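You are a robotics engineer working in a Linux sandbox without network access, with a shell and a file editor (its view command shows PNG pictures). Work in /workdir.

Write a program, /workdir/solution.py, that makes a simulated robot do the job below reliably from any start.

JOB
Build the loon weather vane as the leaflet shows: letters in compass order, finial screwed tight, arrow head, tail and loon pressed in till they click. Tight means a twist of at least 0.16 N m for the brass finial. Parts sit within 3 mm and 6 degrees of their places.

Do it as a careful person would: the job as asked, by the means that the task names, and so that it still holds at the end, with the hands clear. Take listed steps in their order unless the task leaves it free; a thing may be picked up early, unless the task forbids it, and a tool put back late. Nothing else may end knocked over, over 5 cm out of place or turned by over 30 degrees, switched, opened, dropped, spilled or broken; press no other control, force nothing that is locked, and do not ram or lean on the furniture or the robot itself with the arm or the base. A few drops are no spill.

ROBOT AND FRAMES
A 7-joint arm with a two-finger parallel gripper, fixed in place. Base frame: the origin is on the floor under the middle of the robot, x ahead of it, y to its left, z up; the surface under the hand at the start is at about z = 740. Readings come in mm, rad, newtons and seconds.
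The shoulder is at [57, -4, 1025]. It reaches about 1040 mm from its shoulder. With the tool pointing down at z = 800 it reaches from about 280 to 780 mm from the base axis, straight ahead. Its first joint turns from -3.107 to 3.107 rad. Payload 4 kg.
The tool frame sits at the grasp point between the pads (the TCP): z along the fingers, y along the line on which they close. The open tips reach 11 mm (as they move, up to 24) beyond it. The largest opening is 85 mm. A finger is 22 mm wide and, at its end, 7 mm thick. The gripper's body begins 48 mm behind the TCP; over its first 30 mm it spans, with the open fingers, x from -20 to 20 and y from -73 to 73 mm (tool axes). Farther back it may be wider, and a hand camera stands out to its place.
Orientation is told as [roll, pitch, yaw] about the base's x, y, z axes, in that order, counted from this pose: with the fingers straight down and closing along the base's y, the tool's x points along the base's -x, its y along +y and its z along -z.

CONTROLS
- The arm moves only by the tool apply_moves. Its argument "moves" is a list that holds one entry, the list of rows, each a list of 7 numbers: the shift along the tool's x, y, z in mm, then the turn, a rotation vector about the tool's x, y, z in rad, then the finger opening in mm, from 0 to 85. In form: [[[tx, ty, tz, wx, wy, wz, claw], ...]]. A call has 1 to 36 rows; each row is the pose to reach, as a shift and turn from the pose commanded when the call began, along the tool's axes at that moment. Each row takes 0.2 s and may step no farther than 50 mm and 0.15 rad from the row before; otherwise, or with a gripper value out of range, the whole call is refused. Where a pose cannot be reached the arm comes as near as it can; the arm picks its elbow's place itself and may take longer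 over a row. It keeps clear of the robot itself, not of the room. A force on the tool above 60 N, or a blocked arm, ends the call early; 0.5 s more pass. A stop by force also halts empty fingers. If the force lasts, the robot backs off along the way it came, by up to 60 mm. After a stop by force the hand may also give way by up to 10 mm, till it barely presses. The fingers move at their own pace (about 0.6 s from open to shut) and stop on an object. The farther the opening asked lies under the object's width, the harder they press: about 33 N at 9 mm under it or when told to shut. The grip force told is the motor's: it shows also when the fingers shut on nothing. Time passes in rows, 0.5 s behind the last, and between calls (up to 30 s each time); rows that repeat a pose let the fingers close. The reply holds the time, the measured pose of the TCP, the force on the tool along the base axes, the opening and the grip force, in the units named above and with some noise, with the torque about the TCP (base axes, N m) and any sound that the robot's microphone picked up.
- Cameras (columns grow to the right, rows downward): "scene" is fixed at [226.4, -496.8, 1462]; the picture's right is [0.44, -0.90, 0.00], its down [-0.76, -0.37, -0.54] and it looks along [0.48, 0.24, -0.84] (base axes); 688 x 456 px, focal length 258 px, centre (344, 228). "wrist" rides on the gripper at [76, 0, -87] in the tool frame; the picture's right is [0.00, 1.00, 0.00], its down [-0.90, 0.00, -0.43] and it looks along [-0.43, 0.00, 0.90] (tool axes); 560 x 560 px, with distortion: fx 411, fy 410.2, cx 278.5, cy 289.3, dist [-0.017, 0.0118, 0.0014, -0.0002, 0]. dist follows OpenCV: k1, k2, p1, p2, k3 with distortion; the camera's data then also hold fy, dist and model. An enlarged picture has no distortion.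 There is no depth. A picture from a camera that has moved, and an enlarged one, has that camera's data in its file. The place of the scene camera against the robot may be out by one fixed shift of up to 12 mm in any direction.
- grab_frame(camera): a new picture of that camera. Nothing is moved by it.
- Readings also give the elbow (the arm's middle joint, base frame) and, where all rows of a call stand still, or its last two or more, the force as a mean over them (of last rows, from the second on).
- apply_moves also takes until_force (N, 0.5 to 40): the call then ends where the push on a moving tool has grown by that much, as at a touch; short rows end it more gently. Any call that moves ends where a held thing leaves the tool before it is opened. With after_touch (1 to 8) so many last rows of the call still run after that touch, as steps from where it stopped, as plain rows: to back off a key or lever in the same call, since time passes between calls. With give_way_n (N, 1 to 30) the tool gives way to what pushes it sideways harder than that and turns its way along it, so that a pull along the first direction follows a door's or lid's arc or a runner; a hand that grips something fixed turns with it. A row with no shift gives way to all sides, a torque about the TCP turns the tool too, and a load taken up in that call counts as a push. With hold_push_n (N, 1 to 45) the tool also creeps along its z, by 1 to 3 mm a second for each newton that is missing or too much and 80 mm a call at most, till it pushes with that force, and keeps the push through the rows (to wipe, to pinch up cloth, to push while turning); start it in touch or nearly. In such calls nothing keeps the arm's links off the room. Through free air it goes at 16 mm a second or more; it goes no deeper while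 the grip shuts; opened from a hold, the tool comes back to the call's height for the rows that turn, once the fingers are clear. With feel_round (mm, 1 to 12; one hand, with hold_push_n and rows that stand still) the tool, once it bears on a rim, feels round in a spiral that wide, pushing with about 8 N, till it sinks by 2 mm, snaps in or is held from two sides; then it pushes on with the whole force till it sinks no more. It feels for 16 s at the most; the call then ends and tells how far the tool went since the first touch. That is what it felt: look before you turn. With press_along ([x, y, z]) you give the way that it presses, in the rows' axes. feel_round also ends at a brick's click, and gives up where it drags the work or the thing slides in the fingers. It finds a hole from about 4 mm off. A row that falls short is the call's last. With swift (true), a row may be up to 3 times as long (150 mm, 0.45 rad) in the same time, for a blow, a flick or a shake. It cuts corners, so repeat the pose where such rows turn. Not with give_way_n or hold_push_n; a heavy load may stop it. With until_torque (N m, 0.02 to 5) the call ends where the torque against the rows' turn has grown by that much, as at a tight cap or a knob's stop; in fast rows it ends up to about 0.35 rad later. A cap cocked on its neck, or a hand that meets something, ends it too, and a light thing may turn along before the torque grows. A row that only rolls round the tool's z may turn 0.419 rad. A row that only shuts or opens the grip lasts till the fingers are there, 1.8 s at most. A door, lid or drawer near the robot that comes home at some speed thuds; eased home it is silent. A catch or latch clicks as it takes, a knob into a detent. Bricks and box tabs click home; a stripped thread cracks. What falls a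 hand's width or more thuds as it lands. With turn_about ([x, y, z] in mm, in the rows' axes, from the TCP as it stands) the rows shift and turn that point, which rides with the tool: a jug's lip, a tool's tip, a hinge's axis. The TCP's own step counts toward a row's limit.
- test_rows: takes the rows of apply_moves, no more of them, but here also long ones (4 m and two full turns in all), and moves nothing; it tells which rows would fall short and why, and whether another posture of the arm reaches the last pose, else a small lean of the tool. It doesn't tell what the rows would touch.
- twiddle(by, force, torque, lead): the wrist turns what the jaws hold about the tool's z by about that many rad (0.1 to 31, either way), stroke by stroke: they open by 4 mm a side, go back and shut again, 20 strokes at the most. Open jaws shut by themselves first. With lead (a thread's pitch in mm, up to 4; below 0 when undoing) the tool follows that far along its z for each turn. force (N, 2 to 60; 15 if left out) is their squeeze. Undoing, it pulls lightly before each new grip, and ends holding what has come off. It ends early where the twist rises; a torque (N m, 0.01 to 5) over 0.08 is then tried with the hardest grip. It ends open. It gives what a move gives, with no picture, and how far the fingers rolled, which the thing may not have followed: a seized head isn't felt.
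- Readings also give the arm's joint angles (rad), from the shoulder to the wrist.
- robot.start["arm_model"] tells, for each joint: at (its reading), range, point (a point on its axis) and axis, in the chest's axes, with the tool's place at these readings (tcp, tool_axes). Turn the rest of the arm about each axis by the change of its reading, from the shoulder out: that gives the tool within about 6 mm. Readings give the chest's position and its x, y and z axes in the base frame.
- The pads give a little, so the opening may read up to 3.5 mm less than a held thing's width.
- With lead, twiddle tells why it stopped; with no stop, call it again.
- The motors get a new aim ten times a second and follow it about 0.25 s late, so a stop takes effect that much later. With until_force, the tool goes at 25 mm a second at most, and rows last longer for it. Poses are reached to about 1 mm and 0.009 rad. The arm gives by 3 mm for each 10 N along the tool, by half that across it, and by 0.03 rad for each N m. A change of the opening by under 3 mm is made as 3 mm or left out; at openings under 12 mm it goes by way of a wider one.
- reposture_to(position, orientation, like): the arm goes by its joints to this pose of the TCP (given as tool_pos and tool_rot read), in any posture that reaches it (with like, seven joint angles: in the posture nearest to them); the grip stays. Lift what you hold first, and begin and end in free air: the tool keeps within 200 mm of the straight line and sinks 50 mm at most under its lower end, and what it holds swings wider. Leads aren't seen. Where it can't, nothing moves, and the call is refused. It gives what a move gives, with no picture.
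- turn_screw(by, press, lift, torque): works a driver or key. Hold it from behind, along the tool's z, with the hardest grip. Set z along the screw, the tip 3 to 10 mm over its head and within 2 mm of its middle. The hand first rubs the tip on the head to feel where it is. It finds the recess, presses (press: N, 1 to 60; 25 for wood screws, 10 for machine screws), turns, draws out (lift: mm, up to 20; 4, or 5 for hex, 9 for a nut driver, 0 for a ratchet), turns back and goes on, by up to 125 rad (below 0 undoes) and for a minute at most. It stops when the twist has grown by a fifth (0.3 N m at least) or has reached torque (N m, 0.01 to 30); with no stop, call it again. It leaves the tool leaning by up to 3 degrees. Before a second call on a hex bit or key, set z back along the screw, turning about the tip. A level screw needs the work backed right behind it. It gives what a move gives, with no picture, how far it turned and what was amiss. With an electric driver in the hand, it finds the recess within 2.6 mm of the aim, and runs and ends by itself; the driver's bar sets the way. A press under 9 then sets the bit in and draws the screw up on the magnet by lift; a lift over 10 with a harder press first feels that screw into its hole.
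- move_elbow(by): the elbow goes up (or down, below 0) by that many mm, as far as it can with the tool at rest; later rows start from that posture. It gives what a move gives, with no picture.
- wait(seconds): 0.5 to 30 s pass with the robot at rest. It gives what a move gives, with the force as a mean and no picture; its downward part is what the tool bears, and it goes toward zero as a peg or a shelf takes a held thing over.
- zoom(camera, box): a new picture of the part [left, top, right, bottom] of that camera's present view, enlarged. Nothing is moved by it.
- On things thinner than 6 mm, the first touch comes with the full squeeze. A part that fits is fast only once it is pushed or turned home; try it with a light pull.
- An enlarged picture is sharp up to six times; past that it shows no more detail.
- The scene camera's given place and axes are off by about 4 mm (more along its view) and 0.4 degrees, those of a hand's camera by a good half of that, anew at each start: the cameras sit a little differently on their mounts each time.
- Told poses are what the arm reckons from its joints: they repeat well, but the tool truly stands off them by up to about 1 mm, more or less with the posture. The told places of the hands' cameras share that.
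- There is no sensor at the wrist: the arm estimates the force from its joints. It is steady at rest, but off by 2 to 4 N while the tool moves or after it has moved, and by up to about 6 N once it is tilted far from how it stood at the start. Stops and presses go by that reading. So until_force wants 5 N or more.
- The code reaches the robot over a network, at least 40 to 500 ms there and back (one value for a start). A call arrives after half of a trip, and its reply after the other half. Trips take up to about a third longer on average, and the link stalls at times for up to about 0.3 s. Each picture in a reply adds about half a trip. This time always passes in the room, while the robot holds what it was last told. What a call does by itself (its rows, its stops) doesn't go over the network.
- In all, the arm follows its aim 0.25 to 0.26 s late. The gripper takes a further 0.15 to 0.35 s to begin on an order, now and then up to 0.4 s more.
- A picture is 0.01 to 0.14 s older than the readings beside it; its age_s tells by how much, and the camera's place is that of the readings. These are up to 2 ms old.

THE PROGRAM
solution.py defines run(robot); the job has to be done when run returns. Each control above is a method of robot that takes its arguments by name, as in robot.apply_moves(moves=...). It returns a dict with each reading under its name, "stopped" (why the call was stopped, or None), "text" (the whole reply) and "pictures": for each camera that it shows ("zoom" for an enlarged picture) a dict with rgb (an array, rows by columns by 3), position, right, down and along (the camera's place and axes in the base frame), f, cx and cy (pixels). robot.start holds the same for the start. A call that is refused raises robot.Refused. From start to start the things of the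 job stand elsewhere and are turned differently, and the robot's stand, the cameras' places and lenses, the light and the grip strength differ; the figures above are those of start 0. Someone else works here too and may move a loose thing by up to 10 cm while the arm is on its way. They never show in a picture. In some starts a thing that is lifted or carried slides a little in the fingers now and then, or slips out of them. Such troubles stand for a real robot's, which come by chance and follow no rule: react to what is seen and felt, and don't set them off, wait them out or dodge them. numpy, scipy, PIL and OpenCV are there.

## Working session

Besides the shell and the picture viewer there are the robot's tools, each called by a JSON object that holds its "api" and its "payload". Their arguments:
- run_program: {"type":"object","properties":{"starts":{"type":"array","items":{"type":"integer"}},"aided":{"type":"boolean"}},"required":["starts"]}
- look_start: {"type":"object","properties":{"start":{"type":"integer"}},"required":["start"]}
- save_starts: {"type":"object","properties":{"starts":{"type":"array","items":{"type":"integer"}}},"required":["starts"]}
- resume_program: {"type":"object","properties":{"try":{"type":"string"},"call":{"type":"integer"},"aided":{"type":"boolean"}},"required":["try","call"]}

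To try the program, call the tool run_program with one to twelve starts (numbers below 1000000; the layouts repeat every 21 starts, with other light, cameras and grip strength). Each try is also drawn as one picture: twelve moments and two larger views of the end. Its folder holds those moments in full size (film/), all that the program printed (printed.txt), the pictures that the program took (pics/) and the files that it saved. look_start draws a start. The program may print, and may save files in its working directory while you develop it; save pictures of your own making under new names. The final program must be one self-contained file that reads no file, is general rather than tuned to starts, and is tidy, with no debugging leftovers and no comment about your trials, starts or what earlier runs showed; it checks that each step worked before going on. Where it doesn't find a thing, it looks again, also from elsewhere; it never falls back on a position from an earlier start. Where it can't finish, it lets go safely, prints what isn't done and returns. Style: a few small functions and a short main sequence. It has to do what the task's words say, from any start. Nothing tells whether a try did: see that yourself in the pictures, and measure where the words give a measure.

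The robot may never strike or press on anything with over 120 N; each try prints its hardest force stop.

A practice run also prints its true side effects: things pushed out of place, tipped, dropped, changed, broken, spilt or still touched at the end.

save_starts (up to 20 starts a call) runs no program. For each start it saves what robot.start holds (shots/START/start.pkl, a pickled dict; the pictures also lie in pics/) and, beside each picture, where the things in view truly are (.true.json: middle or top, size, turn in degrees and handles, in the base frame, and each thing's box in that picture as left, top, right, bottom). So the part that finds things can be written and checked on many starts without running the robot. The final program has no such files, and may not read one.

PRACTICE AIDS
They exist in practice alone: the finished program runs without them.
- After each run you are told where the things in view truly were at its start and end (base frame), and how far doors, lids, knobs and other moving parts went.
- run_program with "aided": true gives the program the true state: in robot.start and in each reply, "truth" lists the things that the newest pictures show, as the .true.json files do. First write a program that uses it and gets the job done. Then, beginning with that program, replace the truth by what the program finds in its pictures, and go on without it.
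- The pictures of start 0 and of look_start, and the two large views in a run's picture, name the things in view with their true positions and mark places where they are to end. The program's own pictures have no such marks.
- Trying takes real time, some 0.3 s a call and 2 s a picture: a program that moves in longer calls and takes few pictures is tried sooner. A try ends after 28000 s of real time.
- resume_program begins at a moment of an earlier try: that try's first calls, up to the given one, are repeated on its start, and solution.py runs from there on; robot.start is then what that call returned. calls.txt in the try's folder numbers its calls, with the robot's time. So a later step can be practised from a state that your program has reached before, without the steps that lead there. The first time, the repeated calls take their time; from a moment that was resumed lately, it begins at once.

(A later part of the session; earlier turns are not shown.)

```bash
cd /workdir; cat src/h_job.py src/i_main.py
```

```text
# ---------------------------------------------------------------- handling parts

CLEAR = 0.5


def measure(arm, name, spread, frame=None, least=CLEAR):
    """Looks at a thing and corrects its pose if it shows clearly; tells whether it did."""
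    shape, pose = SHAPES[name], arm.things[name]
    view = arm.look(middle_of(name, pose), 2 * shape.radius + 25, name)
    pose, share = fit(shape, pose, [view], spread, frame)
    if share > least:
        arm.note(name, pose)
    return share > least


def view_held(arm):
    name, shape = arm.held, SHAPES[arm.held]
    if shape.radius > 100:
        return arm.look(apply(arm.tool, (0, 0, 12)), 130, name)
    return arm.look(middle_of(name, arm.things[name]), 2 * shape.radius + 25, name)


def refit_held(arm, shape, view, least, slide=9):
    """Takes the held part to have slid if that fits the picture clearly better; tells whether it shows.

    The picture hardly tells a shift along the line of sight, so slides other than up or down are tried last.
    """
    pose = arm.things[arm.held]
    rolls = 0.1 if "ball" in arm.held or arm.held == "shaft" and arm.width > 20 else 0.003
    pads = arm.tool @ shift(z=12) @ turn("y", np.arctan2(-arm.tool[2, 0], -arm.tool[2, 2]))
    best = fine_fit(shape, pose, [view], np.array([0.1, 0.3, 0.1, 0.003, 0.002, 0.003]), pads)[1]
    seen = best > least
    for spread, gain in (((0.3, 0.3, slide, rolls, slide / 23, rolls), 0.15), ((7, 0.3, 7, rolls, 0.65, rolls), 0.25)):
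        moved, share = fit(shape, pose, [view], spread, pads) if best + gain < 1 else (pose, 0)
        if share > max(best + gain, least):
            arm.things[arm.held], arm.in_hand, seen = moved, inverse(arm.tool) @ moved, True
        best = max(best, share)
    return seen


def measure_held(arm):
    """Finds how the part lies between the pads now; tells whether it shows."""
    view = view_held(arm)
    return refit_held(arm, arm.tracing, view, 0.6) or refit_held(arm, SHAPES[arm.held], view, CLEAR)


def take_hold(arm, name, grasp):
    """Notes how the part lies between the pads and traces its edges, by which a later slide will show."""
    askew = untwist(inverse(arm.tool) @ arm.things[name] @ grasp.tool)
    arm.held, arm.grasp, arm.in_hand = name, grasp, twist(askew * (1, 0, 1, 0, 1, 0)) @ inverse(grasp.tool)
    arm.things[name] = arm.tool @ arm.in_hand
    view = view_held(arm)
    seen = refit_held(arm, SHAPES[name], view, CLEAR, 1.5)
    arm.tracing = Tracing(SHAPES[name], arm.things[name], view) if seen else SHAPES[name]


def aim_at(arm, name, grasp, reach, least):
    """Corrects where a resting part is and how it is turned; if it isn't there, nor are those in the same holder."""
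    pose = arm.things[name]
    if not measure(arm, name, (reach, reach, 0, 0, 0, 0 if name in ROUND and upright(pose) else 0.13), least=least):
        mates = [other for other in STANDS if STANDS[other] == STANDS.get(name) and name not in arm.fallen]
        for other in {name, *mates} & arm.things.keys() - set(arm.built):
            arm.lose(other)
        shun(name, grasp)
        raise Setback(f"the {name} isn't where it was")


def reach_for(arm, name, grasp):
    """Brings the open fingers round a part and shuts them."""
    arm.grip(grasp.width + FINGER_ROOM)
    arm.travel(backed_off(arm.things[name] @ grasp.tool, STANDOFF))
    aim_at(arm, name, grasp, 10, CLEAR)
    arm.slide(backed_off(arm.things[name] @ grasp.tool, 35))
    aim_at(arm, name, grasp, 2, 0.4)
    tool = arm.things[name] @ grasp.tool
    arm.settle(backed_off(tool, 35), 1.5)
    if arm.slide(tool, 5, until_force=10):
        arm.settle(tool, 0.8)
    if np.linalg.norm(arm.tool[:3, 3] - tool[:3, 3]) < 3:
        arm.grip(0)
        if abs(arm.width - grasp.width) < 4:
            return
        arm.grip(grasp.width + FINGER_ROOM)
    arm.slide(backed_off(tool, STANDOFF), 15)
    shun(name, grasp)
    if name not in arm.built:
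        arm.lose(name, fallen=True)
    raise Setback(f"missed the {name}")


def pick(arm, name, move):
    arm.things[name] = move.pose
    reach_for(arm, name, move.grasp)
    take_hold(arm, name, move.grasp)
    arm.slide(shift(z=LIFT) @ arm.tool, 12)


def release(arm):
    arm.held = None
    arm.grip(arm.width + RELEASE_ROOM + 1)
    arm.slide(backed_off(arm.tool, RETREAT), 15)


def hover_over(arm, seats, rise, margin=0):
    """Carries the held part to rise above the seat that is easiest for the way it is held; gives that seat."""
    grasp = Grasp(inverse(arm.in_hand), round(arm.width), 0)
    seat = placing(Obstacles(arm.things, arm.held, -2.0), seats, grasp, rise)[1]
    if seat is None:
        raise Setback(f"can't bring the {arm.held} to its place as it is held")
    goal = shift(z=rise) @ seat @ grasp.tool
    arm.travel(raised(goal, goal[2, 3] + margin) if margin else goal)
    if not measure_held(arm) and not measure_held(arm):
        raise Setback(f"can't see how the {arm.held} lies in the fingers")
    return seat


def bring_down(arm, seat, depth, forces, enough):
    """Lowers the held part from just above its entry until it bears; tells whether it came near enough to the seat.

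    It tries the forces in turn, since a tab that wedges in a tipped socket goes on under a firmer push.
    """
    goal = seat @ inverse(arm.in_hand)
    arm.settle(shift(z=depth + 4) @ goal)
    for force in forces:
        arm.slide(shift(z=-7) @ goal, 3 if depth < 45 else 5, until_force=force)
        measure_held(arm)
        if arm.things[arm.held][2, 3] - seat[2, 3] < enough:
            return True
    return False


def nudges(arm, seat):
    """Yields the seat and places around it, for a part that has landed on a rim."""
    along, across = unit(np.cross(arm.tool[:3, 1], UP)), arm.tool[:3, 1]
    for step in (0 * along, 2 * along, -2 * along, 2 * across, -2 * across, 4 * along, -4 * along):
        yield shift(*step) @ seat


def set_down(arm, seats):
    """Puts the held part on the table or into a stand."""
    name = arm.held
    seat = hover_over(arm, seats, 25)
    slotted, hover = in_stand(name, seat), arm.tool
    for seat in nudges(arm, seat):
        if bring_down(arm, seat, TAB_LENGTH - 2 if slotted else 2, [6], 1 if slotted else 12):
            release(arm)
            arm.things[name] = shift(*seat[:2, 3], TABLE_TOP) @ turn("z", yaw_of(seat)) @ rests(name, False)[0] if slotted else seat
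            return arm.fallen.add(name)
        arm.slide(shift(z=hover[2, 3] - arm.tool[2, 3]) @ arm.tool, 5)
    raise Setback(f"can't set the {name} down")


def lay_aside(arm):
    """Lowers the held part onto a free place, however it lies in the fingers, and lets go."""
    name, obstacles, bodies = arm.held, Obstacles(arm.things, arm.held), arm.bodies()
    options = []
    for place, heading, lean in itertools.product(free_places(arm.things, name), range(12), np.arange(-3, 4) * 0.3):
        tool = aimed(heading * PI / 6, lean)
        points = apply(tool @ arm.in_hand, SHAPES[name].corners)
        tool = shift(*place - (*points.mean(0)[:2], points[:, 2].min() - 25)) @ tool
        options.append((tool, np.ptp(points[:, 2]) / 20, [tool]))
    tool = obstacles.easiest(options, bodies)[1]
    if tool is None:
        raise Setback(f"found no place for the {name}")
    arm.travel(tool)
    arm.slide(shift(z=-45) @ tool, 3, until_force=6)
    release(arm)
    arm.lose(name, fallen=True)


def put_away(arm):
    """Frees the fingers of a part that is held badly, standing it up if that can be done."""
    name = arm.held
    shun(name, arm.grasp)
    stops = standing_stops(arm.things, name, free_places(arm.things, name))
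    try:
        set_down(arm, [seat for stop in stops for seat in turned_alike(name, stop)])
    except Setback:
        if arm.held:
            lay_aside(arm)


# ---------------------------------------------------------------- building the vane

def facing(pose, direction):
    """The pose of the cross or the mast, turned by quarters till its x is nearest to this direction."""
    return min(turned_alike("cross", pose), key=lambda turned: abs(wrap(yaw_of(turned) - direction)))


def seats_for(things, name, north):
    """The poses that the part may have on the vane; north is the direction of the cross's arm for the N."""
    if name in ORNAMENT_PLACES:
        return [things["shaft"] @ shift(ORNAMENT_PLACES[name], 0, SOCKET_TOP)]
    if name in STACK:
        seat = things["mast"] @ shift(z=STACK[name])
        if name == "shaft":
            return [shift(*seat[:3, 3]) @ turn("z", yaw_of(facing(things["mast"], north - PI / 2)))]
        return turned_alike(name, seat)
    bar = facing(things["cross"], north - "NESW".index(name) * PI / 2)
    return [bar @ shift(CROSS_REACH, 0, SOCKET_TOP) @ turn("z", PI if name in "SW" else 0)]


def depth_of(name):
    """How far above its seat a part can first meet the vane."""
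    return MAST_TOP - STACK[name] if name in STACK else {"head": 35, "tail": 31}.get(name, TAB_LENGTH + 4)


def rise_of(name):
    return depth_of(name) + (5 if name == "finial" else 12)


def direct_move(things, name, north):
    grasps = None
    if name == "finial":
        grasps = [Grasp(shift(z=21) @ aimed(0, lean) @ shift(z=17 - tip_at(27)), 27, 50 * lean)
                  for lean in np.arange(9) * 0.015]
    return choose_move(things, name, seats_for(things, name, north), rise_of(name), grasps)


def choose_north(things):
    """The arm of the cross for the N that makes the letters and the arrow easiest to put on."""
    def trouble(north):
        later = {**things, "cross": things["mast"] @ shift(z=STACK["cross"])}
        later["shaft"] = seats_for(later, "shaft", north)[0]
        moves = [direct_move(later, name, north) for name in STANDS if name in things]
        arrow = Bodies([np.concatenate([apply(seats_for(later, name, north)[0], SHAPES[name].points)
                                        for name in ORNAMENT_PLACES])])
        gap = arrow.distances(apply(things["leaflet"], SHAPES["leaflet"].points), 40.0).min()
        return sum(move.cost if move else 20 for move in moves) + (40 - gap) ** 2 / 100
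    return min(yaw_of(things["mast"]) + np.arange(4) * PI / 2, key=trouble)


def fetch(arm, name):
    """Takes the part in a grasp that leads to its seat, setting it down on the way if none does from where it lies."""
    for _ in range(3):
        move = direct_move(arm.things, name, arm.north)
        if move:
            return pick(arm, name, move)
        move = choose_detour(arm.things, name, lambda things: direct_move(things, name, arm.north))
        pick(arm, name, move)
        set_down(arm, move.seats)
    raise Setback(f"found no grasp for the {name}")


def levelled(things, name):
    """The pose of the cross or the shaft without the tilt and shift that its play allows."""
    return shift(*apply(things["mast"], (0, 0, STACK[name]))) @ turn("z", yaw_of(things[name]))


def peek_at(arm, host, entry):
    """Pictures of the stud or socket under the held part, from the pose on either side that shows it best."""
    points, hover = apply(arm.things[host], SHAPES[host].points), arm.tool
    points = points[np.argsort(np.linalg.norm(points - entry, axis=1))[:40]]
    obstacles, bodies, screens, views = Obstacles(arm.things, arm.held), arm.bodies(), arm.screens(host), []
    level = turn("z", yaw_of(hover @ turn("z", -PI / 2)) + PI / 2)
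    for side in (-1, 1):
        options = []
        for step in itertools.product((-50, -25, 0, 25), (20 * side, 40 * side), (0, 20)):
            tool = shift(*apply(level, step)) @ hover
            view = arm.expected_view(tool)
            unseen = hidden(view, points, np.concatenate([screens, arm.hand_screens(tool)])) | ~view.shows(points, 30)
            options.append((tool, 5 * unseen.mean() + (abs(step[0]) + step[2] - abs(step[1])) / 150,
                            between(hover, tool, 12)[::-1]))
        peek = obstacles.easiest(options, bodies)[1]
        if peek is not None:
            arm.slide(peek, 25)
            views.append(arm.look(entry - (0, 0, 8), 70, host))
    arm.slide(hover, 25)
    return views


def measure_entry(arm, host, entry):
    """Corrects the pose of the mast, the cross or the shaft from close to where the held part is to enter."""
    views = peek_at(arm, host, entry)
    if host == "mast":
        pose, share = fit(SHAPES[host], arm.things[host], views, (8, 8, 0.9, 0, 0, 0), shift(*entry))
    else:
        pose = levelled(arm.things, host)
        hub = shift(*middle_of(host, pose)) @ turn("z", np.arctan2(*(entry - pose[:3, 3])[1::-1]))
        pose, share = fit(SHAPES[host], pose, views, (3, 0.9, 0.5, 0.015, 0.045, 0.065), hub)
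    if share < CLEAR:
        arm.lose("mast")
        raise Setback(f"the {host} isn't where it was")
    arm.note(host, pose)


def level_seats(arm):
    """The held part's seats, upright and at the height that they have when nothing tips in its play."""
    host = HOSTS[arm.held]
    height = arm.things["mast"][2, 3] + (STACK[arm.held] if host == "mast" else STACK[host] + SOCKET_TOP)
    return [shift(*seat[:2, 3], height) @ turn("z", yaw_of(seat)) for seat in seats_for(arm.things, arm.held, arm.north)]


def line_up(arm):
    """Brings the held part over its entry and measures both; gives its seat."""
    name, host = arm.held, HOSTS[arm.held]
    hover_over(arm, level_seats(arm), rise_of(name), 20)
    seat = hover_over(arm, level_seats(arm), rise_of(name))
    measure_entry(arm, host, apply(seat, (0, 0, depth_of(name) if host == "mast" else 0)))
    measure_held(arm)
    return min(level_seats(arm), key=lambda pose: angle_between(pose, seat))


def press_home(arm):
    """Presses harder and harder until the tab snaps in; tells whether it did or, failing a sound, resists a pull."""
    for force in (12, 18, 25, 32):
        if "snap" in arm.sounds:
            break
        arm.slide(shift(z=-force / 2 - 8) @ arm.tool, 1.5, until_force=force)
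        arm.slide(shift(z=1) @ arm.tool)
    return "snap" in arm.sounds or not arm.slide(shift(z=20) @ arm.tool, 1.5, until_force=8)


def screw_tight(arm):
    """Turns the finial down until it resists the twist; tells whether it did."""
    tight = False
    for _ in range(6):
        if not tight:
            arm.command("twiddle", by=25, force=25, torque=0.24, lead=1.0)
            tight = "twist" in str(arm.reading["stopped"])
    if not tight:
        arm.grip(0)
    return tight


def measure_mast(arm):
    """Looks from above where the mast stands, as it may have been pushed."""
    arm.travel(lookout(arm.things["mast"][:3, 3]))
    if not measure(arm, "mast", (12, 12, 0, 0, 0, 0.06), least=0.4):
        arm.lose("mast")
        raise Setback("the mast isn't where it was")


def insert(arm):
    """Seats the held part; where it lands on a rim it is drawn back and aimed anew. Gives the seat."""
    name = arm.held
    forces, enough = [8, 14] if name in STANDS else [8], 9 if name == "finial" else 4
    for nudge in (0, 0, 2, -2, 4, -4):
        seat = line_up(arm)
        hover, arm.sounds = arm.tool, ""
        aside = nudge * unit(np.cross(hover[:3, 1], UP))
        if bring_down(arm, shift(*aside) @ seat, depth_of(name), forces, enough):
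            if screw_tight(arm) if name == "finial" else name not in ORNAMENT_PLACES or press_home(arm):
                return seat
        arm.slide(shift(z=hover[2, 3] - arm.tool[2, 3]) @ arm.tool, 5, until_force=20)
        measure_mast(arm)
    raise Setback(f"the {name} doesn't go home")


def seen_at(arm, name, seat):
    """Tells whether the part shows at this seat, whose host may tip; if not, it sticks askew above it or is lost."""
    spread, hub = (2, 2, 3, 0.015, 0.015, 0 if name in ROUND else 0.1), None
    if name in STANDS:
        spread, hub = (2.5, 2.5, 1.5, 0.1, 0.1, 0.05), levelled(arm.things, HOSTS[name]) @ shift(z=10)
    for look in range(3):
        arm.things[name] = seat
        if look or name in STANDS:
            arm.travel(side_view(arm, name, elsewhere=look > 0))
        if measure(arm, name, spread, hub) and abs(arm.things[name][2, 3] - seat[2, 3]) < (4 if name in STACK else 12):
            arm.things[name] = arm.things[name] if name in STACK else seat
            return True
    arm.things[name] = shift(z=12) @ seat
    if not measure(arm, name, (12, 2, 12, 0.1, 0.39, 0.13), arm.things[name] @ shift(*SHAPES[name].middle), 0.56):
        arm.lose(name, fallen=True)
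    return False


def put_on(arm, name):
    if arm.held != name:
        if name in ORNAMENT_PLACES:
            point_arrow_east(arm, 0.3)
        fetch(arm, name)
    seat = insert(arm)
    release(arm)
    arm.things[name] = seat if name in STACK else seats_for(arm.things, name, arm.north)[0]
    if name not in ORNAMENT_PLACES and not seen_at(arm, name, arm.things[name]):
        raise Setback(f"the {name} isn't on its seat")
    arm.built.append(name)


def measure_swing(arm):
    """Finds where the shaft, which turns freely, points now; gives its level pose."""
    measure_mast(arm)
    arm.note("shaft", levelled(arm.things, "shaft"))
    if not measure(arm, "shaft", (0.9, 0.9, 0.5, 0.01, 0.04, PI), arm.things["shaft"] @ shift(z=14), 0.4):
        arm.lose("mast")
        raise Setback("the shaft isn't where it was")
    return levelled(arm.things, "shaft")


def point_arrow_east(arm, tolerance):
    """Looks where the arrow points and swings it back by its bar if that is too far from east."""
    grasps = [Grasp(shift(-80, 0, 11) @ aimed(heading, lean) @ shift(z=6 - tip_at(8)), 8, abs(lean))
              for heading in FACES for lean in np.arange(-3, 7) * 0.13]
    for _ in range(4):
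        pose = measure_swing(arm)
        swing = wrap(yaw_of(seats_for(arm.things, "shaft", arm.north)[0]) - yaw_of(pose))
        if abs(swing) < tolerance:
            return
        arc = [pose @ turn("z", angle) for angle in np.linspace(0, np.clip(swing, -1.2, 1.2), 13)]
        move = choose_move(arm.things, "shaft", arc[-1:], 0, grasps)
        if move is None:
            break
        reach_for(arm, "shaft", move.grasp)
        on_shaft = inverse(levelled(arm.things, "shaft")) @ arm.tool
        arm.follow([step @ on_shaft for step in arc[1:]], until_force=10)
        arm.note("shaft", arm.tool @ inverse(on_shaft))
        release(arm)
    print("The arrow does not point east.")


def check_vane(arm):
    """Looks the finished vane over; a letter or an ornament that has come off counts as loose again."""
    point_arrow_east(arm, 0.035)
    for name in STANDS:
        if not seen_at(arm, name, arm.things[name]):
            arm.built.remove(name)
            raise Setback(f"the {name} has come off")


def get_ready(arm):
    """Checks the hand's camera and finds the table, on which everything is still to be found."""
    arm.calibrate()
    views = [View(p["rgb"], camera_of(p), p["f"], (p["cx"], p["cy"])) for p in arm.robot.start["pictures"].values()]
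    arm.things["table"] = find_table(views)
    arm.lost = dict.fromkeys(("leaflet", "mast", *ORDER), arm.things["table"][:3, 3])


def take_stock(arm):
    """Finds what is lost; a part that slipped over the vane may have fallen onto its seat."""
    arm.rise()
    if "mast" not in arm.things:
        survey(arm)
    name = next((name for name in ORDER if name not in arm.built), None)
    if name in arm.fallen & arm.lost.keys() - {"finial", *ORNAMENT_PLACES} and "mast" not in arm.lost:
        seat = seats_for(arm.things, name, arm.north)[0]
        if np.linalg.norm((arm.lost[name] - seat[:3, 3])[:2]) < 60:
            del arm.lost[name]
            arm.built += [name] * seen_at(arm, name, seat)
    if arm.lost:
        search(arm)
    if "cross" not in arm.built:
        arm.north = choose_north(arm.things)
    if "shaft" in arm.built:
        point_arrow_east(arm, PI if arm.held else 0.3)


def stand_clear(arm):
    """Puts away what is still in the fingers and raises the hand."""
    for step in (put_away, Arm.rise)[not arm.held:]:
        try:
            step(arm)
        except (Setback, arm.robot.Refused) as setback:
            print("Setback:", setback)


def run(robot):
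    arm, setbacks, stuck_with = Arm(robot), [], None
    get_ready(arm)
    while len(setbacks) < 30 and not (len(setbacks) >= 8 and len(set(setbacks[-8:])) == 1):
        try:
            take_stock(arm)
            for name in ORDER:
                if name not in arm.built:
                    put_on(arm, name)
            check_vane(arm)
            break
        except (Setback, robot.Refused) as setback:
            print("Setback:", setback)
            setbacks.append(str(setback))
            if arm.held and arm.held == stuck_with:
                stand_clear(arm)
            stuck_with = arm.held
    stand_clear(arm)
    missing = [name for name in ORDER if name not in arm.built]
    print("Not done: " + ", ".join(missing) if missing else "The weather vane is built.")
```

```bash
cd /workdir; cat dev/ak.py; cat dev/build.sh; cat dev/drops.py; cat dev/debug.py; ls runs | tail -20
```

```text
# ak.py run:fit ... : tilted search on the saved close views
exec(open('/workdir/dev/lib.py').read())
import sys
ims=[]
for a in sys.argv[1:]:
    r,k=a.split(':'); d=pickle.load(open(glob.glob(f'/workdir/runs/{r}/f{int(k):03d}_*.pkl')[0],'rb')); n=d['name']; vs=[]; ws=[]
    for v in d['views']:
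        V=View(cv2.imdecode(v[0],1),*v[1:4]); V.screens,V.focus,V.depth=v[4].astype(float),v[5],v[6]; vs.append(V); ws.append(View(V.rgb,*v[1:4]))
    S=pickle.load(open(sorted(glob.glob(f'/workdir/runs/{r}/state_*_stock.pkl'),key=os.path.getmtime)[-1],'rb'))
    class A: things={k:v for k,v in S['things'].items()}; lost={n:0}; held=None
    t=time.process_time(); O=overviews_of(A,ws); t1=time.process_time()
    F=sorted(tilted_matches(n,vs[0].focus,vs,O),key=lambda m:-m[0])
    print(a,len(O),[round(f[0],2) for f in F[:6]],middle_of(n,F[0][2]),round(np.degrees(np.arccos(F[0][2][2,2]))),d['truth']['centre'],d['truth']['tilt'],f'{time.process_time()-t1:.0f}s')
    ims.append(np.concatenate([cv2.resize(overlay(v,SHAPES[n],F[0][2]),(300,300),interpolation=cv2.INTER_AREA) for v in vs]+[cv2.resize(np.dstack([o.materials[MATERIAL_OF[n]],o.open*80,o.materials['glare']]),(300,300),interpolation=cv2.INTER_AREA) for o in (O+O)[:2]],1))
cv2.imwrite('/tmp/m.png',np.concatenate(ims)[...,::-1])
#!/bin/bash
# build.sh [extra dev files...]
cd /workdir
{ cat src/[a-z]_*.py; for f in "$@"; do echo; cat dev/$f.py; done; } > solution.py
python -m py_compile solution.py && wc -l solution.py
# practice drops at a random point of the carry
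_travel=Arm.travel; _DR={}
def _travel2(arm,goal):
    if 'rng' not in _DR:
        _DR['rng']=np.random.default_rng(int(abs(np.sum(arm.mount[:3,3]))*1e4)%100000)
        _DR['todo']=set(globals().get('DROPS') or _DR['rng'].choice(ORDER,7,replace=False).tolist()); log('DROPS',_DR['todo'])
    if arm.held in _DR['todo']:
        name=arm.held; _DR['todo'].remove(name)
        route=find_route(Obstacles(arm.things,name),arm.bodies(),arm.tool,goal); k=int(_DR['rng'].uniform(0,1)*len(route))
        if k: arm.follow(route[:k])
        log('DROP',name,k,len(route),arm.tool[:3,3])
        arm.held=None; arm.grip(arm.width+14); arm.command('wait',seconds=1.0); arm.grip(0); arm.lose(name,fallen=True)
        raise Setback(f'the {name} slipped out of the fingers (practice)')
    _travel(arm,goal)
Arm.travel=_travel2
# ---- development only
import pickle as _pk, time as _tm
np.set_printoptions(precision=2,suppress=True,linewidth=190)
TN={'mast':'weather vane mast','large ball':'large copper ball','cross':'compass cross','N':'north letter','E':'east letter','S':'south letter','W':'west letter','small ball':'small copper ball','sleeve':'long brass sleeve','shaft':'arrow shaft','ring':'white bearing ring','finial':'brass finial','tail':'arrow tail','loon':'loon figure','head':'arrow head','leaflet':'leaflet'}
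_print=print
def log(*a):
    with open('log.txt','a') as f: _print(*a,file=f)
NT={b:a for a,b in TN.items()}; ARM=[None]; LAST={}; HELD={}; TRUTH={}; _N=[0]; SAVE_VIEWS=True
def true_pose(n):
    t=TRUTH[TN[n]]; R=turn('z',np.radians(t['yaw']))
    if t['tilt']>60: R=R@(turn('y',PI/2) if n=='finial' else turn('x',PI/2))
    elif n=='head': R=R@turn('y',np.radians(t['tilt']))
    return shift(*t['centre'])@R@shift(*-SHAPES[n].middle)
def _name(shape): return next((n for n,s in SHAPES.items() if s.middle is shape.middle),'other')
_fit=fit; QUIET=[False]
def fit(shape,pose,views,spread,frame=None,tries=5):
    P,q=_fit(shape,pose,views,spread,frame,tries)
    if QUIET[0] or not views: return P,q
    n=_name(shape); _N[0]+=1; F=shift(*apply(pose,shape.middle)) if frame is None else frame
    d=untwist(inverse(F)@P@inverse(pose)@F); t=TRUTH.get(TN.get(n))
    log(f'  fit{_N[0]:03d} {n} q={q:.2f} d={d[:3]} w={np.degrees(d[3:])} at={apply(P,shape.middle)} yaw={np.degrees(yaw_of(P)):.1f}', f"true={t['centre']} {t['yaw']} {t['tilt']}" if t else '')
    if SAVE_VIEWS:
        ims=[]
        for v in views[:2]:
            im=np.ascontiguousarray((255*(v.rgb/255.)**(1/1.3)).astype(np.uint8)); p,_=outline(shape,P,v,500)
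            for u in v.project(apply(P,p)): cv2.circle(im,tuple(np.round(u*8).astype(int)),5,(0,255,0),-1,cv2.LINE_AA,3)
            ims.append(im)
        tag=f"f{_N[0]:03d}_{n.replace(' ','')}"
        cv2.imwrite(tag+'.jpg',np.concatenate(ims,1)[...,::-1])
        _pk.dump(dict(name=n,edges=shape.edges if isinstance(shape,Tracing) else None,pose=pose,result=P,spread=spread,frame=frame,truth=t,views=[(cv2.imencode('.png',v.rgb)[1],v.camera,v.focal,v.centre,v.screens.astype(np.float32),v.focus,v.depth) for v in views]),open(tag+'.pkl','wb'))
    return P,q
_matches=matches
def matches(overviews,table,name,rests):
    QUIET[0]=True; r=_matches(overviews,table,name,rests); QUIET[0]=False
    log('  match',name,[(round(float(m[0]),2),middle_of(name,m[2]).round().tolist(),round(np.degrees(yaw_of(m[2])))) for m in sorted(r,key=lambda m:-m[0])[:3]])
    return r
class Spy:
    def __init__(s,robot):
        s._r=robot; s.start=robot.start; s.Refused=robot.Refused; s._n=globals().get('FIRST',0); s._note(robot.start)
    def _note(s,r):
        out=[]
        for t in r.get('truth') or []:
            TRUTH[t['name']]=t; n=NT.get(t['name'],t['name']); c=np.array(t['centre']); a=ARM[0]
            if a is not None and a.held==n and 'tool_pos' in r:
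                T=shift(*r['tool_pos']); T[:3,:3]=Rotation.from_euler('xyz',r['tool_rot']).as_matrix(); T=T@turn('y',PI)
                l=apply(inverse(T),c); old=HELD.get(n)
                if old is None or np.abs(l-old).max()>1.8: HELD[n]=l; out.append(f"   * in hand {n} {l} tilt={t['tilt']} yaw={t['yaw']} belief={apply(a.in_hand,SHAPES[n].middle)}")
                LAST.pop(n,None)
            else:
                HELD.pop(n,None); old=LAST.get(n)
                if old is None: LAST[n]=t
                elif np.abs(c-old['centre']).max()>1.5 or (abs(wrap(t['yaw']-old['yaw'],360))>1.5 and n not in ROUND) or abs(t['tilt']-old['tilt'])>1.5:
                    LAST[n]=t; out.append(f"   * moved {n} {old['centre']} {old['yaw']} {old['tilt']} -> {t['centre']} {t['yaw']} {t['tilt']}")
        return out
    def __getattr__(s,k):
        f=getattr(s._r,k)
        def call(**kw):
            r=f(**kw); out=s._note(r); s._n+=1
            if 'tool_pos' in r:
                rows=kw.get('moves',[[]])[0]; opts={a:b for a,b in kw.items() if a not in('moves','like','position','orientation')}
                head=r['text'].split('clock')[0].strip()[:260].replace('\n',' ')
                extra={a:b for a,b in r.items() if a not in ('stopped','text','clock','tool_pos','tool_rot','contact_force','ft_torque','grip_width','grasp_force','joint angles','elbow','truth','pictures','chest position','chest axes','mean force') and not a.startswith('joints allow')}
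                log(f"#{s._n} t={r['clock']:.0f} {k[:7]} n={len(rows)} {opts or ''} p={np.array(r['tool_pos'])} F={np.array(r['contact_force'])} T={np.array(r['ft_torque'])} g={r['grip_width']}/{r['grasp_force']} q={np.array(r['joint angles'])}",r['stopped'] or '',head,extra or '')
            for o in out: log(o)
            return r
        return call
_pick=pick
def pick(arm,name,m):
    g=m.grasp.tool; log(f'PICK {name} cost={m.cost:.2f} at={g[:3,3]} w={m.grasp.width} lean={np.degrees(np.arcsin(g[2,0])):.0f} q={joints_for(m.pose@g)}')
    return _pick(arm,name,m)
_refit=refit_held
def refit_held(arm,*a):
    old=arm.in_hand; r=_refit(arm,*a)
    if arm.in_hand is not old:
        d=untwist(shift(z=-12)@arm.in_hand@inverse(old)@shift(z=12)); log(f'  SLID d={d[:3]} w={np.degrees(d[3:])} belief={apply(arm.in_hand,SHAPES[arm.held].middle)}')
    if not r: log('  NOT SEEN')
    return r
_bring_down=bring_down
def bring_down(arm,seat,*a):
    g=_bring_down(arm,seat,*a); log(f'  GAP {arm.things[arm.held][2,3]-seat[2,3]:.1f}'); return g
def print(*a): _print(*a); log('!!!',*a)
KEYS=('things','built','held','in_hand','mount','opening','north','fallen','lost')
def _save(arm,tag): _pk.dump({**{k:getattr(arm,k) for k in KEYS},'lens':{**arm.lens,'rgb':None}},open(f'state_{arm.robot._n}_{tag.replace(" ","")}.pkl','wb'))
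_put_on=put_on
def put_on(arm,name):
    if name==globals().get('STOP'): raise KeyboardInterrupt
    _save(arm,name); log('=====',name,f'cpu={_tm.process_time():.0f}'); _put_on(arm,name)
_find_lost=find_lost
def find_lost(arm,views):
    log('===== find_lost',list(arm.lost),'fallen',arm.fallen,f'cpu={_tm.process_time():.0f}'); was=list(arm.lost); _find_lost(arm,views)
    log('  FOUND',{n:middle_of(n,arm.things[n]).round(1).tolist() for n in was if n not in arm.lost},'left',list(arm.lost))
_take_stock=take_stock; _SKIP=['STATE' in globals() and not globals().get('STOCK')]
def take_stock(arm):
    if _SKIP[0]: _SKIP[0]=False; return
    _save(arm,'stock'); log('===== stock',f'cpu={_tm.process_time():.0f}'); _take_stock(arm)
_set_down=set_down
def set_down(arm,seats):
    log('SETDOWN',arm.held,seats[0][:3,3],upright(seats[0])); return _set_down(arm,seats)
_init=Arm.__init__
def _new_init(arm,robot):
    ARM[0]=None
    if 'STATE' in globals():
        import base64
        S=_pk.loads(base64.b64decode(STATE)); S['lens']['rgb']=np.zeros((560,560,3),np.uint8)
        arm.robot=Spy(robot); arm.sounds=''; arm.fallen=set(); arm.lost={}; arm.grasp=Grasp(np.eye(4),0,0); arm.__dict__.update(S); arm.tracing=SHAPES.get(arm.held); arm.command('wait',seconds=0.5)
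    else: _init(arm,Spy(robot))
    ARM[0]=arm
Arm.__init__=_new_init
if 'STATE' in globals():
    def get_ready(arm): pass
# practice drops: DROP = {part: height in mm above the pick at which the fingers open}
_pick2=pick
def pick(arm,name,m):
    _pick2(arm,name,m)
    D=globals().get('DROP',{})
    if name in D:
        h=D.pop(name); log('DROP',name,h)
        arm.follow(climb(arm.tool,arm.tool[2,3]+h))
        arm.held=None; arm.grip(arm.width+25); arm.command('wait',seconds=1.0); arm.grip(0); arm.lose(name,fallen=True)
        raise Setback(f'the {name} slipped out of the fingers (practice)')
_run=run
def run(robot):
    try: _run(robot)
    except KeyboardInterrupt: pass
    except BaseException as e:
        import traceback; log('!!! CRASH',traceback.format_exc()); raise
027_start11
027_start12
027_start13
027_start14
027_start15
027_start9
028_start0
029_start0
030_start15
030_start16
030_start17
030_start18
030_start19
030_start4
031_start0
031_start11
031_start13
031_start2
031_start7
031_start8
```

```bash
cd /workdir; export OMP_NUM_THREADS=1 OPENBLAS_NUM_THREADS=1; dev/build.sh; cd dev; cat lib.py; timeout 560 python ak.py 024_start5:101 031_start0:330 031_start0:360 031_start11:162 031_start2:67 031_start2:91
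```

```text
1884 solution.py
import os; os.environ["OMP_NUM_THREADS"]=os.environ["OPENBLAS_NUM_THREADS"]="1"; import warnings; warnings.simplefilter("ignore")
import pickle,glob,os,time
for f in sorted(glob.glob('/workdir/src/[a-y]_*.py')): exec(compile(open(f).read(),f,'exec'))
from rect import load,save,rect
def cam_of(pic):
    c=np.eye(4); c[:3,:3]=Rotation.from_matrix(np.array([pic['right'],pic['down'],pic['along']]).T).as_matrix(); c[:3,3]=pic['position']; return c
def view_of(d,corr=np.eye(4)):
    pic=d['pic']; return View(pic['rgb'],cam_of(pic)@corr,pic['f'],(pic['cx']-0.5,pic['cy']-0.5))
TN={'mast':'weather vane mast','large ball':'large copper ball','cross':'compass cross','N':'north letter','E':'east letter','S':'south letter','W':'west letter','small ball':'small copper ball','sleeve':'long brass sleeve','shaft':'arrow shaft','ring':'white bearing ring','finial':'brass finial','tail':'arrow tail','loon':'loon figure','head':'arrow head'}
def true_pose(truth,n,flip=1):
    t=truth[TN[n]]; R=turn('z',np.radians(t['yaw']))
    if t['tilt']>60: R=R@(turn('y',PI/2) if n=='finial' else turn('x',flip*PI/2))
    elif n=='head': R=R@turn('y',np.radians(t['tilt']))
    return shift(*t['centre'])@R@shift(*-SHAPES[n].middle)
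def overlay(view,shape,pose,k=1,gain=1.2,img=None):
    im=(255*(view.rgb/255.)**(1/gain)).astype(np.uint8) if img is None else img
    if k!=1 and img is None: im=cv2.resize(im,None,fx=k,fy=k,interpolation=cv2.INTER_CUBIC)
    im=np.ascontiguousarray(im)
    p,_=outline(shape,pose,view,1200)
    for u in (view.project(apply(pose,p))+0.5)*k-0.5: cv2.circle(im,tuple(np.round(u*8).astype(int)),5,(0,255,0),-1,cv2.LINE_AA,3)
    return im
np.set_printoptions(precision=3,suppress=True,linewidth=170)
024_start5:101 2 [np.float64(0.62), np.float64(0.6), np.float64(0.48), np.float64(0.36), np.float64(0.34), np.float64(0.33)] [627.921  10.922 770.996] 82 [611.0, -3.0, 775.0] 98 19s
031_start0:330 2 [np.float64(0.72), np.float64(0.6), np.float64(0.56), np.float64(0.5), np.float64(0.45), np.float64(0.39)] [ 543.02  -172.338  755.265] 89 [543.0, -173.0, 755.0] 88 20s
031_start0:360 2 [np.float64(0.63), np.float64(0.61), np.float64(0.55), np.float64(0.55), np.float64(0.54), np.float64(0.49)] [ 542.688 -172.213  753.347] 94 [543.0, -173.0, 755.0] 88 19s
031_start11:162 2 [np.float64(0.72), np.float64(0.36), np.float64(0.35), np.float64(0.33), np.float64(0.33), np.float64(0.31)] [530.042 394.425 770.486] 1 [530.0, 395.0, 770.0] 0 19s
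031_start2:67 2 [np.float64(0.5), np.float64(0.46), np.float64(0.46), np.float64(0.42), np.float64(0.39), np.float64(0.38)] [427.057 649.91  769.745] 59 [428.0, 652.0, 766.0] 121 17s
031_start2:91 2 [np.float64(0.84), np.float64(0.49), np.float64(0.44), np.float64(0.4), np.float64(0.38), np.float64(0.37)] [429.033 651.702 765.113] 59 [428.0, 652.0, 766.0] 121 14s
```

View /tmp/m.png

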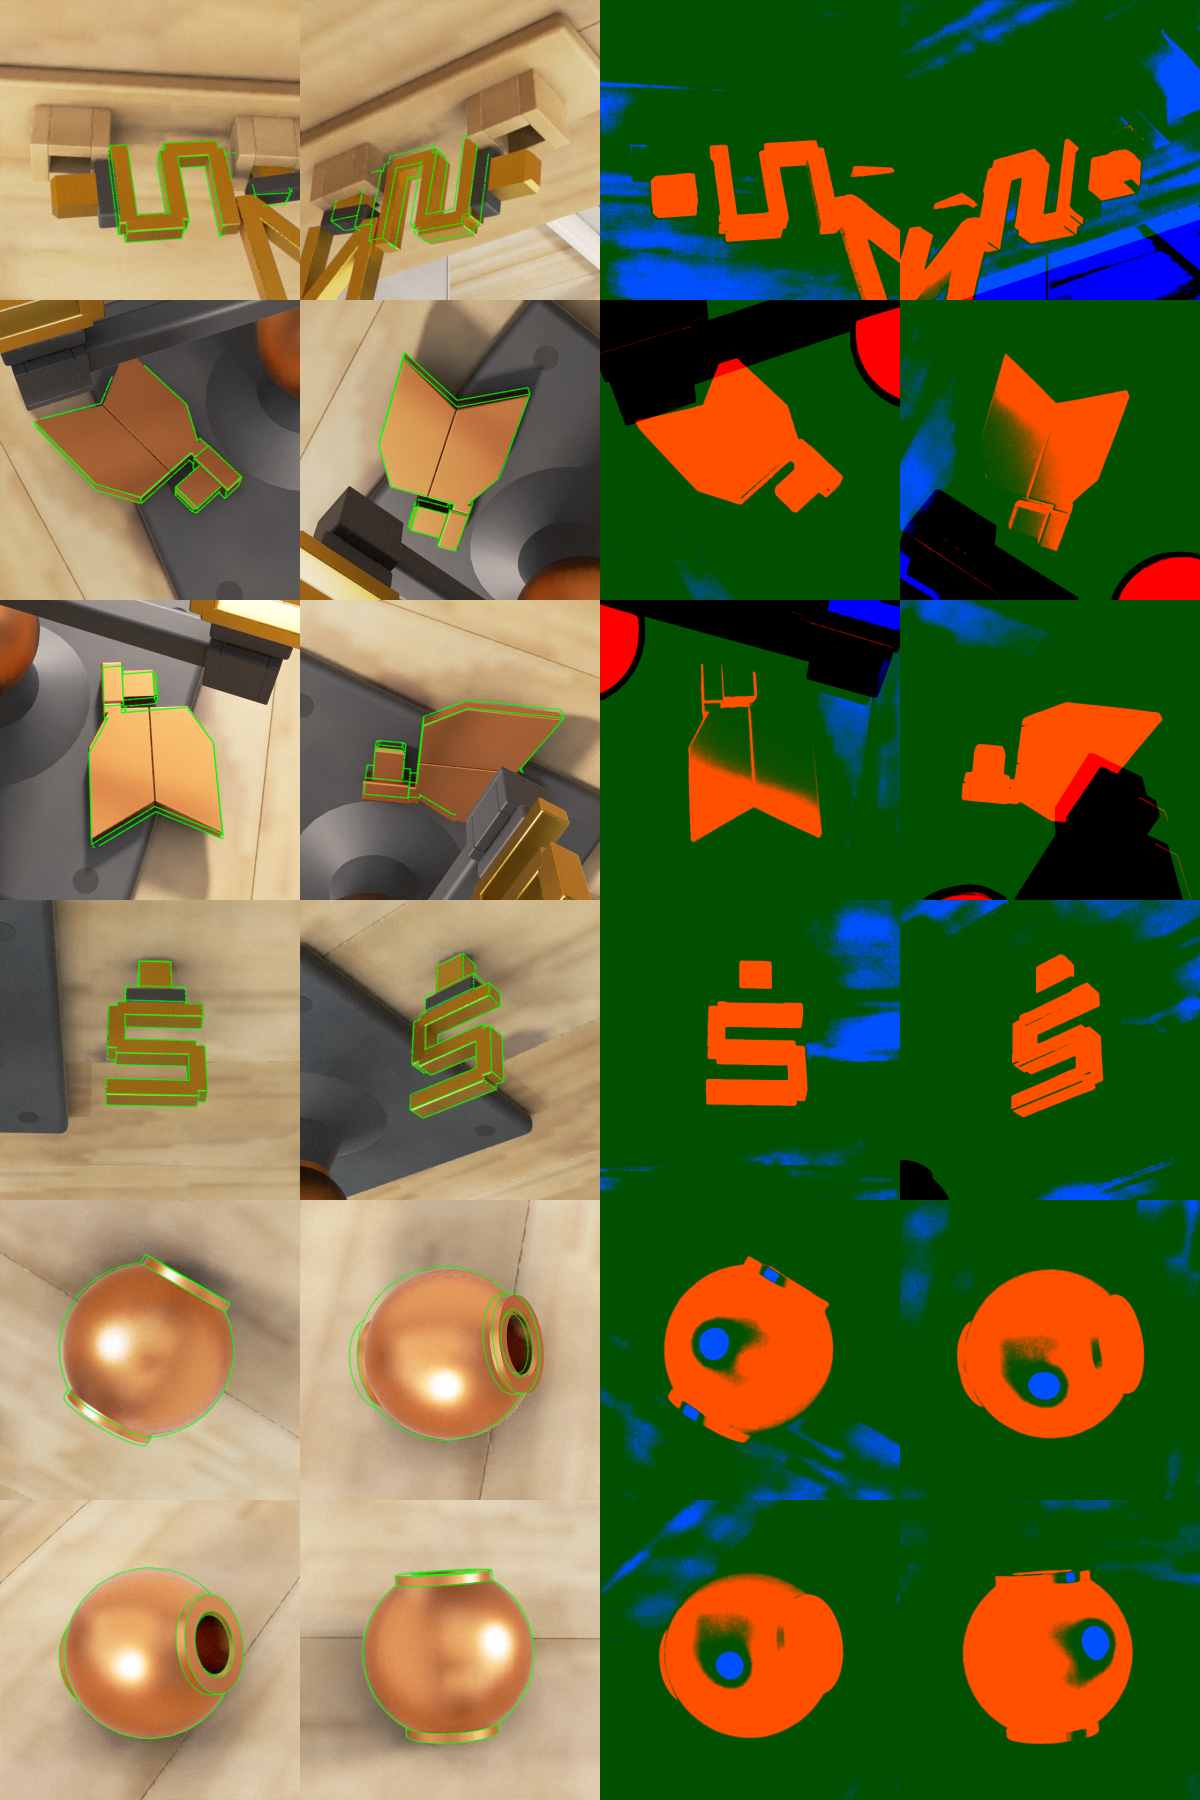

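```bash
cd /workdir; grep -n '!!!' runs/031_start7/log.txt | head -20 | cut -c1-330; n=$(grep -n '!!! Setback' runs/031_start7/log.txt | grep -i -m1 'postur\|joints\|reach' | cut -d: -f1); sed -n "$((n-32)),$((n+4))p" runs/031_start7/log.txt | grep '^#\|!!!' | cut -c1-300
```

```text
107:!!! Setback: the large ball slipped out of the fingers (practice)
148:!!! Setback: it found no way there; nothing moved
151:!!! Setback: it found no way there; nothing moved
154:!!! Setback: it found no way there; nothing moved
156:!!! Setback: it found no way there; nothing moved
159:!!! Setback: it found no way there; nothing moved
162:!!! Setback: it found no way there; nothing moved
164:!!! Setback: it found no way there; nothing moved
167:!!! Setback: it found no way there; nothing moved
170:!!! Setback: it found no way there; nothing moved
172:!!! Setback: it found no way there; nothing moved
175:!!! Setback: it found no way there; nothing moved
178:!!! Setback: it found no way there; nothing moved
180:!!! Setback: it found no way there; nothing moved
183:!!! Setback: it found no way there; nothing moved
186:!!! Setback: it found no way there; nothing moved
188:!!! Setback: it found no way there; nothing moved
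191:!!! Setback: it found no way there; nothing moved
194:!!! Setback: it found no way there; nothing moved
196:!!! Setback: it found no way there; nothing movedsed: invalid option -- '3'
Usage: sed [OPTION]... {script-only-if-no-other-script} [input-file]...

  -n, --quiet, --silent
                 suppress automatic printing of pattern space
      --debug
                 annotate program execution
  -e script, --expression=script
                 add the script to the commands to be executed
  -f script-file, --file=script-file
                 add the contents of script-file to the commands to be executed
  --follow-symlinks
                 follow symlinks when processing in place
  -i[SUFFIX], --in-place[=SUFFIX]
                 edit files in place (makes backup if SUFFIX supplied)
  -l N, --line-length=N
                 specify the desired line-wrap length for the 'l' command
  --posix
                 disable all GNU extensions.
  -E, -r, --regexp-extended
                 use extended regular expressions in the script
                 (for portability use POSIX -E).
  -s, --separate
                 consider files as separate rather than as a single,
                 continuous long stream.
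      --sandbox
                 operate in sandbox mode (disable e/r/w commands).
  -u, --unbuffered
                 load minimal amounts of data from the input files and flush
                 the output buffers more often
  -z, --null-data
                 separate lines by NUL characters
      --help     display this help and exit
      --version  output version information and exit

If no -e, --expression, -f, or --file option is given, then the first
non-option argument is taken as the sed script to interpret.  All
remaining arguments are names of input files; if no input files are
specified, then the standard input is read.

GNU sed home page: <https://www.gnu.org/software/sed/>.
General help using GNU software: <https://www.gnu.org/gethelp/>.
```

```bash
cd /workdir; sed -n "100,152p" runs/031_start7/log.txt | grep '^#\|!!!\|=====' | sed 's/F=\[[^]]*\] T=\[[^]]*\]//' | cut -c1-260; ls runs/031_start7 | grep state; cat dev/res.py; cat dev/exp.py | head -40
```

```text
#81 t=208 apply_m n=6  p=[652.9 448.  806.3]  g=52.5/42.7 q=[ 0.31  1.29  0.01  0.75 -1.    1.24  1.93]   
#82 t=210 apply_m n=6  p=[652.3 447.2 895.5]  g=52.5/42.4 q=[ 0.32  1.17  0.04  0.74 -1.    1.33  1.82]   
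#83 t=212 apply_m n=2  p=[652.3 447.2 895.3]  g=67.2/0.1 q=[ 0.32  1.17  0.04  0.74 -1.    1.33  1.82]   {'heard': 'thud'}
#84 t=214 wait n=0 {'seconds': 1.0} p=[652.3 447.2 895.3]  g=67.2/0.1 q=[ 0.32  1.17  0.04  0.74 -1.    1.33  1.82]   
#85 t=216 apply_m n=2  p=[652.2 447.2 895.3]  g=0.0/34.1 q=[ 0.32  1.17  0.04  0.74 -1.    1.33  1.82]   
!!! Setback: the large ball slipped out of the fingers (practice)
===== stock cpu=186
#86 t=219 apply_m n=12  p=[ 622.5  437.5 1159.9]  g=0.0/33.6 q=[ 0.31  0.98  0.01  0.3  -0.93  1.69  1.31]   
#87 t=221 apply_m n=2  p=[ 622.6  437.5 1159.6]  g=84.7/0.0 q=[ 0.31  0.98  0.01  0.3  -0.93  1.69  1.31]   
#88 t=227 apply_m n=8  p=[ 599.8  252.2 1142.7]  g=84.7/0.0 q=[ 0.23  0.61  0.2   0.87 -0.71  1.64  1.5 ]   
#98 t=233 apply_m n=7  p=[ 695.8  142.9 1142.3]  g=84.7/0.0 q=[ 0.01  0.79  0.22  0.53 -0.77  1.74  1.36]   
===== find_lost ['large ball'] fallen {'large ball'} cpu=190
#108 t=248 apply_m n=23  p=[591.8 460.6 887.4]  g=84.7/0.0 q=[1.07 0.88 0.4  1.19 0.1  0.78 2.23]   
#110 t=257 apply_m n=36  p=[679.2 348.2 941.6]  g=84.7/0.1 q=[ 0.65  0.96  0.81  0.94 -1.08  1.36 -1.31]   
#111 t=260 apply_m n=8  p=[690.1 339.2 890.2]  g=84.7/0.0 q=[ 0.62  1.02  0.79  1.02 -1.2   1.3  -1.55]   
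#112 t=262 move_el n=0 {'by': 200} p=[691.  339.6 890.2]  g=84.7/0.0 q=[ 0.34  0.94  0.09  0.99 -0.61  1.04 -1.77]   {'out of reach, approached as far as the arm can': 'row 1'}
#113 t=264 wait n=0 {'seconds': 0.5} p=[690.8 339.7 889.8]  g=84.7/0.1 q=[ 0.35  0.94  0.09  1.   -0.61  1.04 -1.77]   
===== large ball cpu=271
#115 t=296 apply_m n=2  p=[690.8 339.7 889.9]  g=66.8/0.2 q=[ 0.35  0.94  0.09  1.   -0.61  1.04 -1.77]   
#116 t=304 apply_m n=36  p=[675.3 396.6 808.2]  g=66.8/0.0 q=[-0.18  1.31 -0.95  1.61  0.07 -0.21  1.09]   
#117 t=308 move_el n=0 {'by': 200} p=[675.2 397.  807.8]  g=66.8/0.0 q=[ 0.32  1.03 -0.03  1.63  1.   -0.7  -0.45]   {'out of reach, approached as far as the arm can': 'row 1'}
#118 t=310 wait n=0 {'seconds': 0.5} p=[675.4 396.6 807.5]  g=66.8/0.1 q=[ 0.32  1.03 -0.03  1.63  0.99 -0.7  -0.45]   
#120 t=312 apply_m n=4  p=[693.4 426.1 787.4]  g=66.8/0.0 q=[ 0.36  1.1  -0.04  1.52  0.95 -0.66 -0.45]   
#122 t=316 apply_m n=11 {'until_force': 10} p=[709.7 453.  770.3]  g=66.8/0.1 q=[ 0.38  1.17 -0.06  1.4   0.99 -0.6  -0.51]   
#123 t=318 apply_m n=2  p=[709.6 453.  770.5]  g=53.2/43.4 q=[ 0.38  1.17 -0.06  1.4   0.99 -0.6  -0.51]   
#125 t=321 apply_m n=6  p=[709.4 452.8 805.6]  g=53.2/42.9 q=[ 0.38  1.1  -0.06  1.42  1.04 -0.57 -0.58]   
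#126 t=325 apply_m n=15  p=[ 708.4  452.8 1159.5]  g=53.2/42.6 q=[ 0.52  0.62  0.2   1.12  2.07 -0.73 -1.95]   
!!! Setback: it found no way there; nothing moved
===== stock cpu=275
#127 t=327 apply_m n=5  p=[ 708.5  452.9 1160.4]  g=53.2/42.5 q=[ 0.52  0.62  0.2   1.12  2.07 -0.73 -1.95]   
!!! Setback: it found no way there; nothing moved
state_114_largeball.pkl
state_126_stock.pkl
state_129_stock.pkl
state_132_stock.pkl
state_135_stock.pkl
state_138_stock.pkl
state_141_stock.pkl
state_144_stock.pkl
state_2_stock.pkl
state_72_largeball.pkl
state_85_stock.pkl
# res.py run part  -> writes dev/state.py, prints the call number
import sys,glob,pickle,base64
f=sorted(glob.glob(f'/workdir/runs/{sys.argv[1]}/state_*_{sys.argv[2]}.pkl'),key=lambda f:int(f.split('state_')[1].split('_')[0]))[0]; n=int(f.split('state_')[1].split('_')[0])
S=pickle.load(open(f,'rb')); S['lens']={**S['lens'],'rgb':None}
open('/workdir/dev/state.py','w').write(f"FIRST={n}\nSTATE={base64.b64encode(pickle.dumps(S))!r}\n"); print('call',n)
def wave(arm,name,pinch):
    PINCHES[name]=[pinch]; grasps_of.cache_clear()
    obstacles=Obstacles(arm.things,name)
    opts=[(picking(obstacles,[arm.things[name]],g)[0]+g.cost,k) for k,g in enumerate(grasps_of(name))]
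    c,k=min(opts); g=grasps_of(name)[k]
    if not np.isfinite(c): log('no grasp'); return
    log('EXP',pinch)
    pick(arm,name,Move(c,g,arm.things[name],[]))
    low=arm.tool; high=shift(z=120)@low
    arm.follow(between(low,high)+between(high,high@turn('y',0.5))+between(high@turn('y',0.5),shift(0,90,0)@high)+between(shift(0,90,0)@high,high))
    arm.slide(low); arm.slide(shift(z=-45)@low,4,until_force=6)
    p=arm.things[name]; release(arm); arm.things[name]=shift(z=744.5-middle_of(name,p)[2])@p
def run(robot):
    arm=Arm(robot); name='W'
    pick(arm,name,direct_move(arm.things,name,arm.north)); tool=shift(590,150,740+75)@aimed(0,0)@turn('x',0.6); arm.travel(tool); arm.slide(shift(z=-60)@tool,4,until_force=6); release(arm); arm.lose(name,True); _SKIP[0]=False; take_stock(arm)
    for rep in range(3):
        for pinch in (Pinch(46,(0,0,52),EDGES,PI/2*1,6,0,0,(0,)),Pinch(46,(0,0,47),EDGES,PI/2,6,0,0,(0,)),Pinch(36,(0,0,15),EDGES,PI/2,6,0,0,(0,)),Pinch(36,(0,0,22),EDGES,0.8,6,0,0,(8,-8))):
            try: wave(arm,name,pinch)
            except Setback as s:
                print('Setback',s); take_stock(arm)
```

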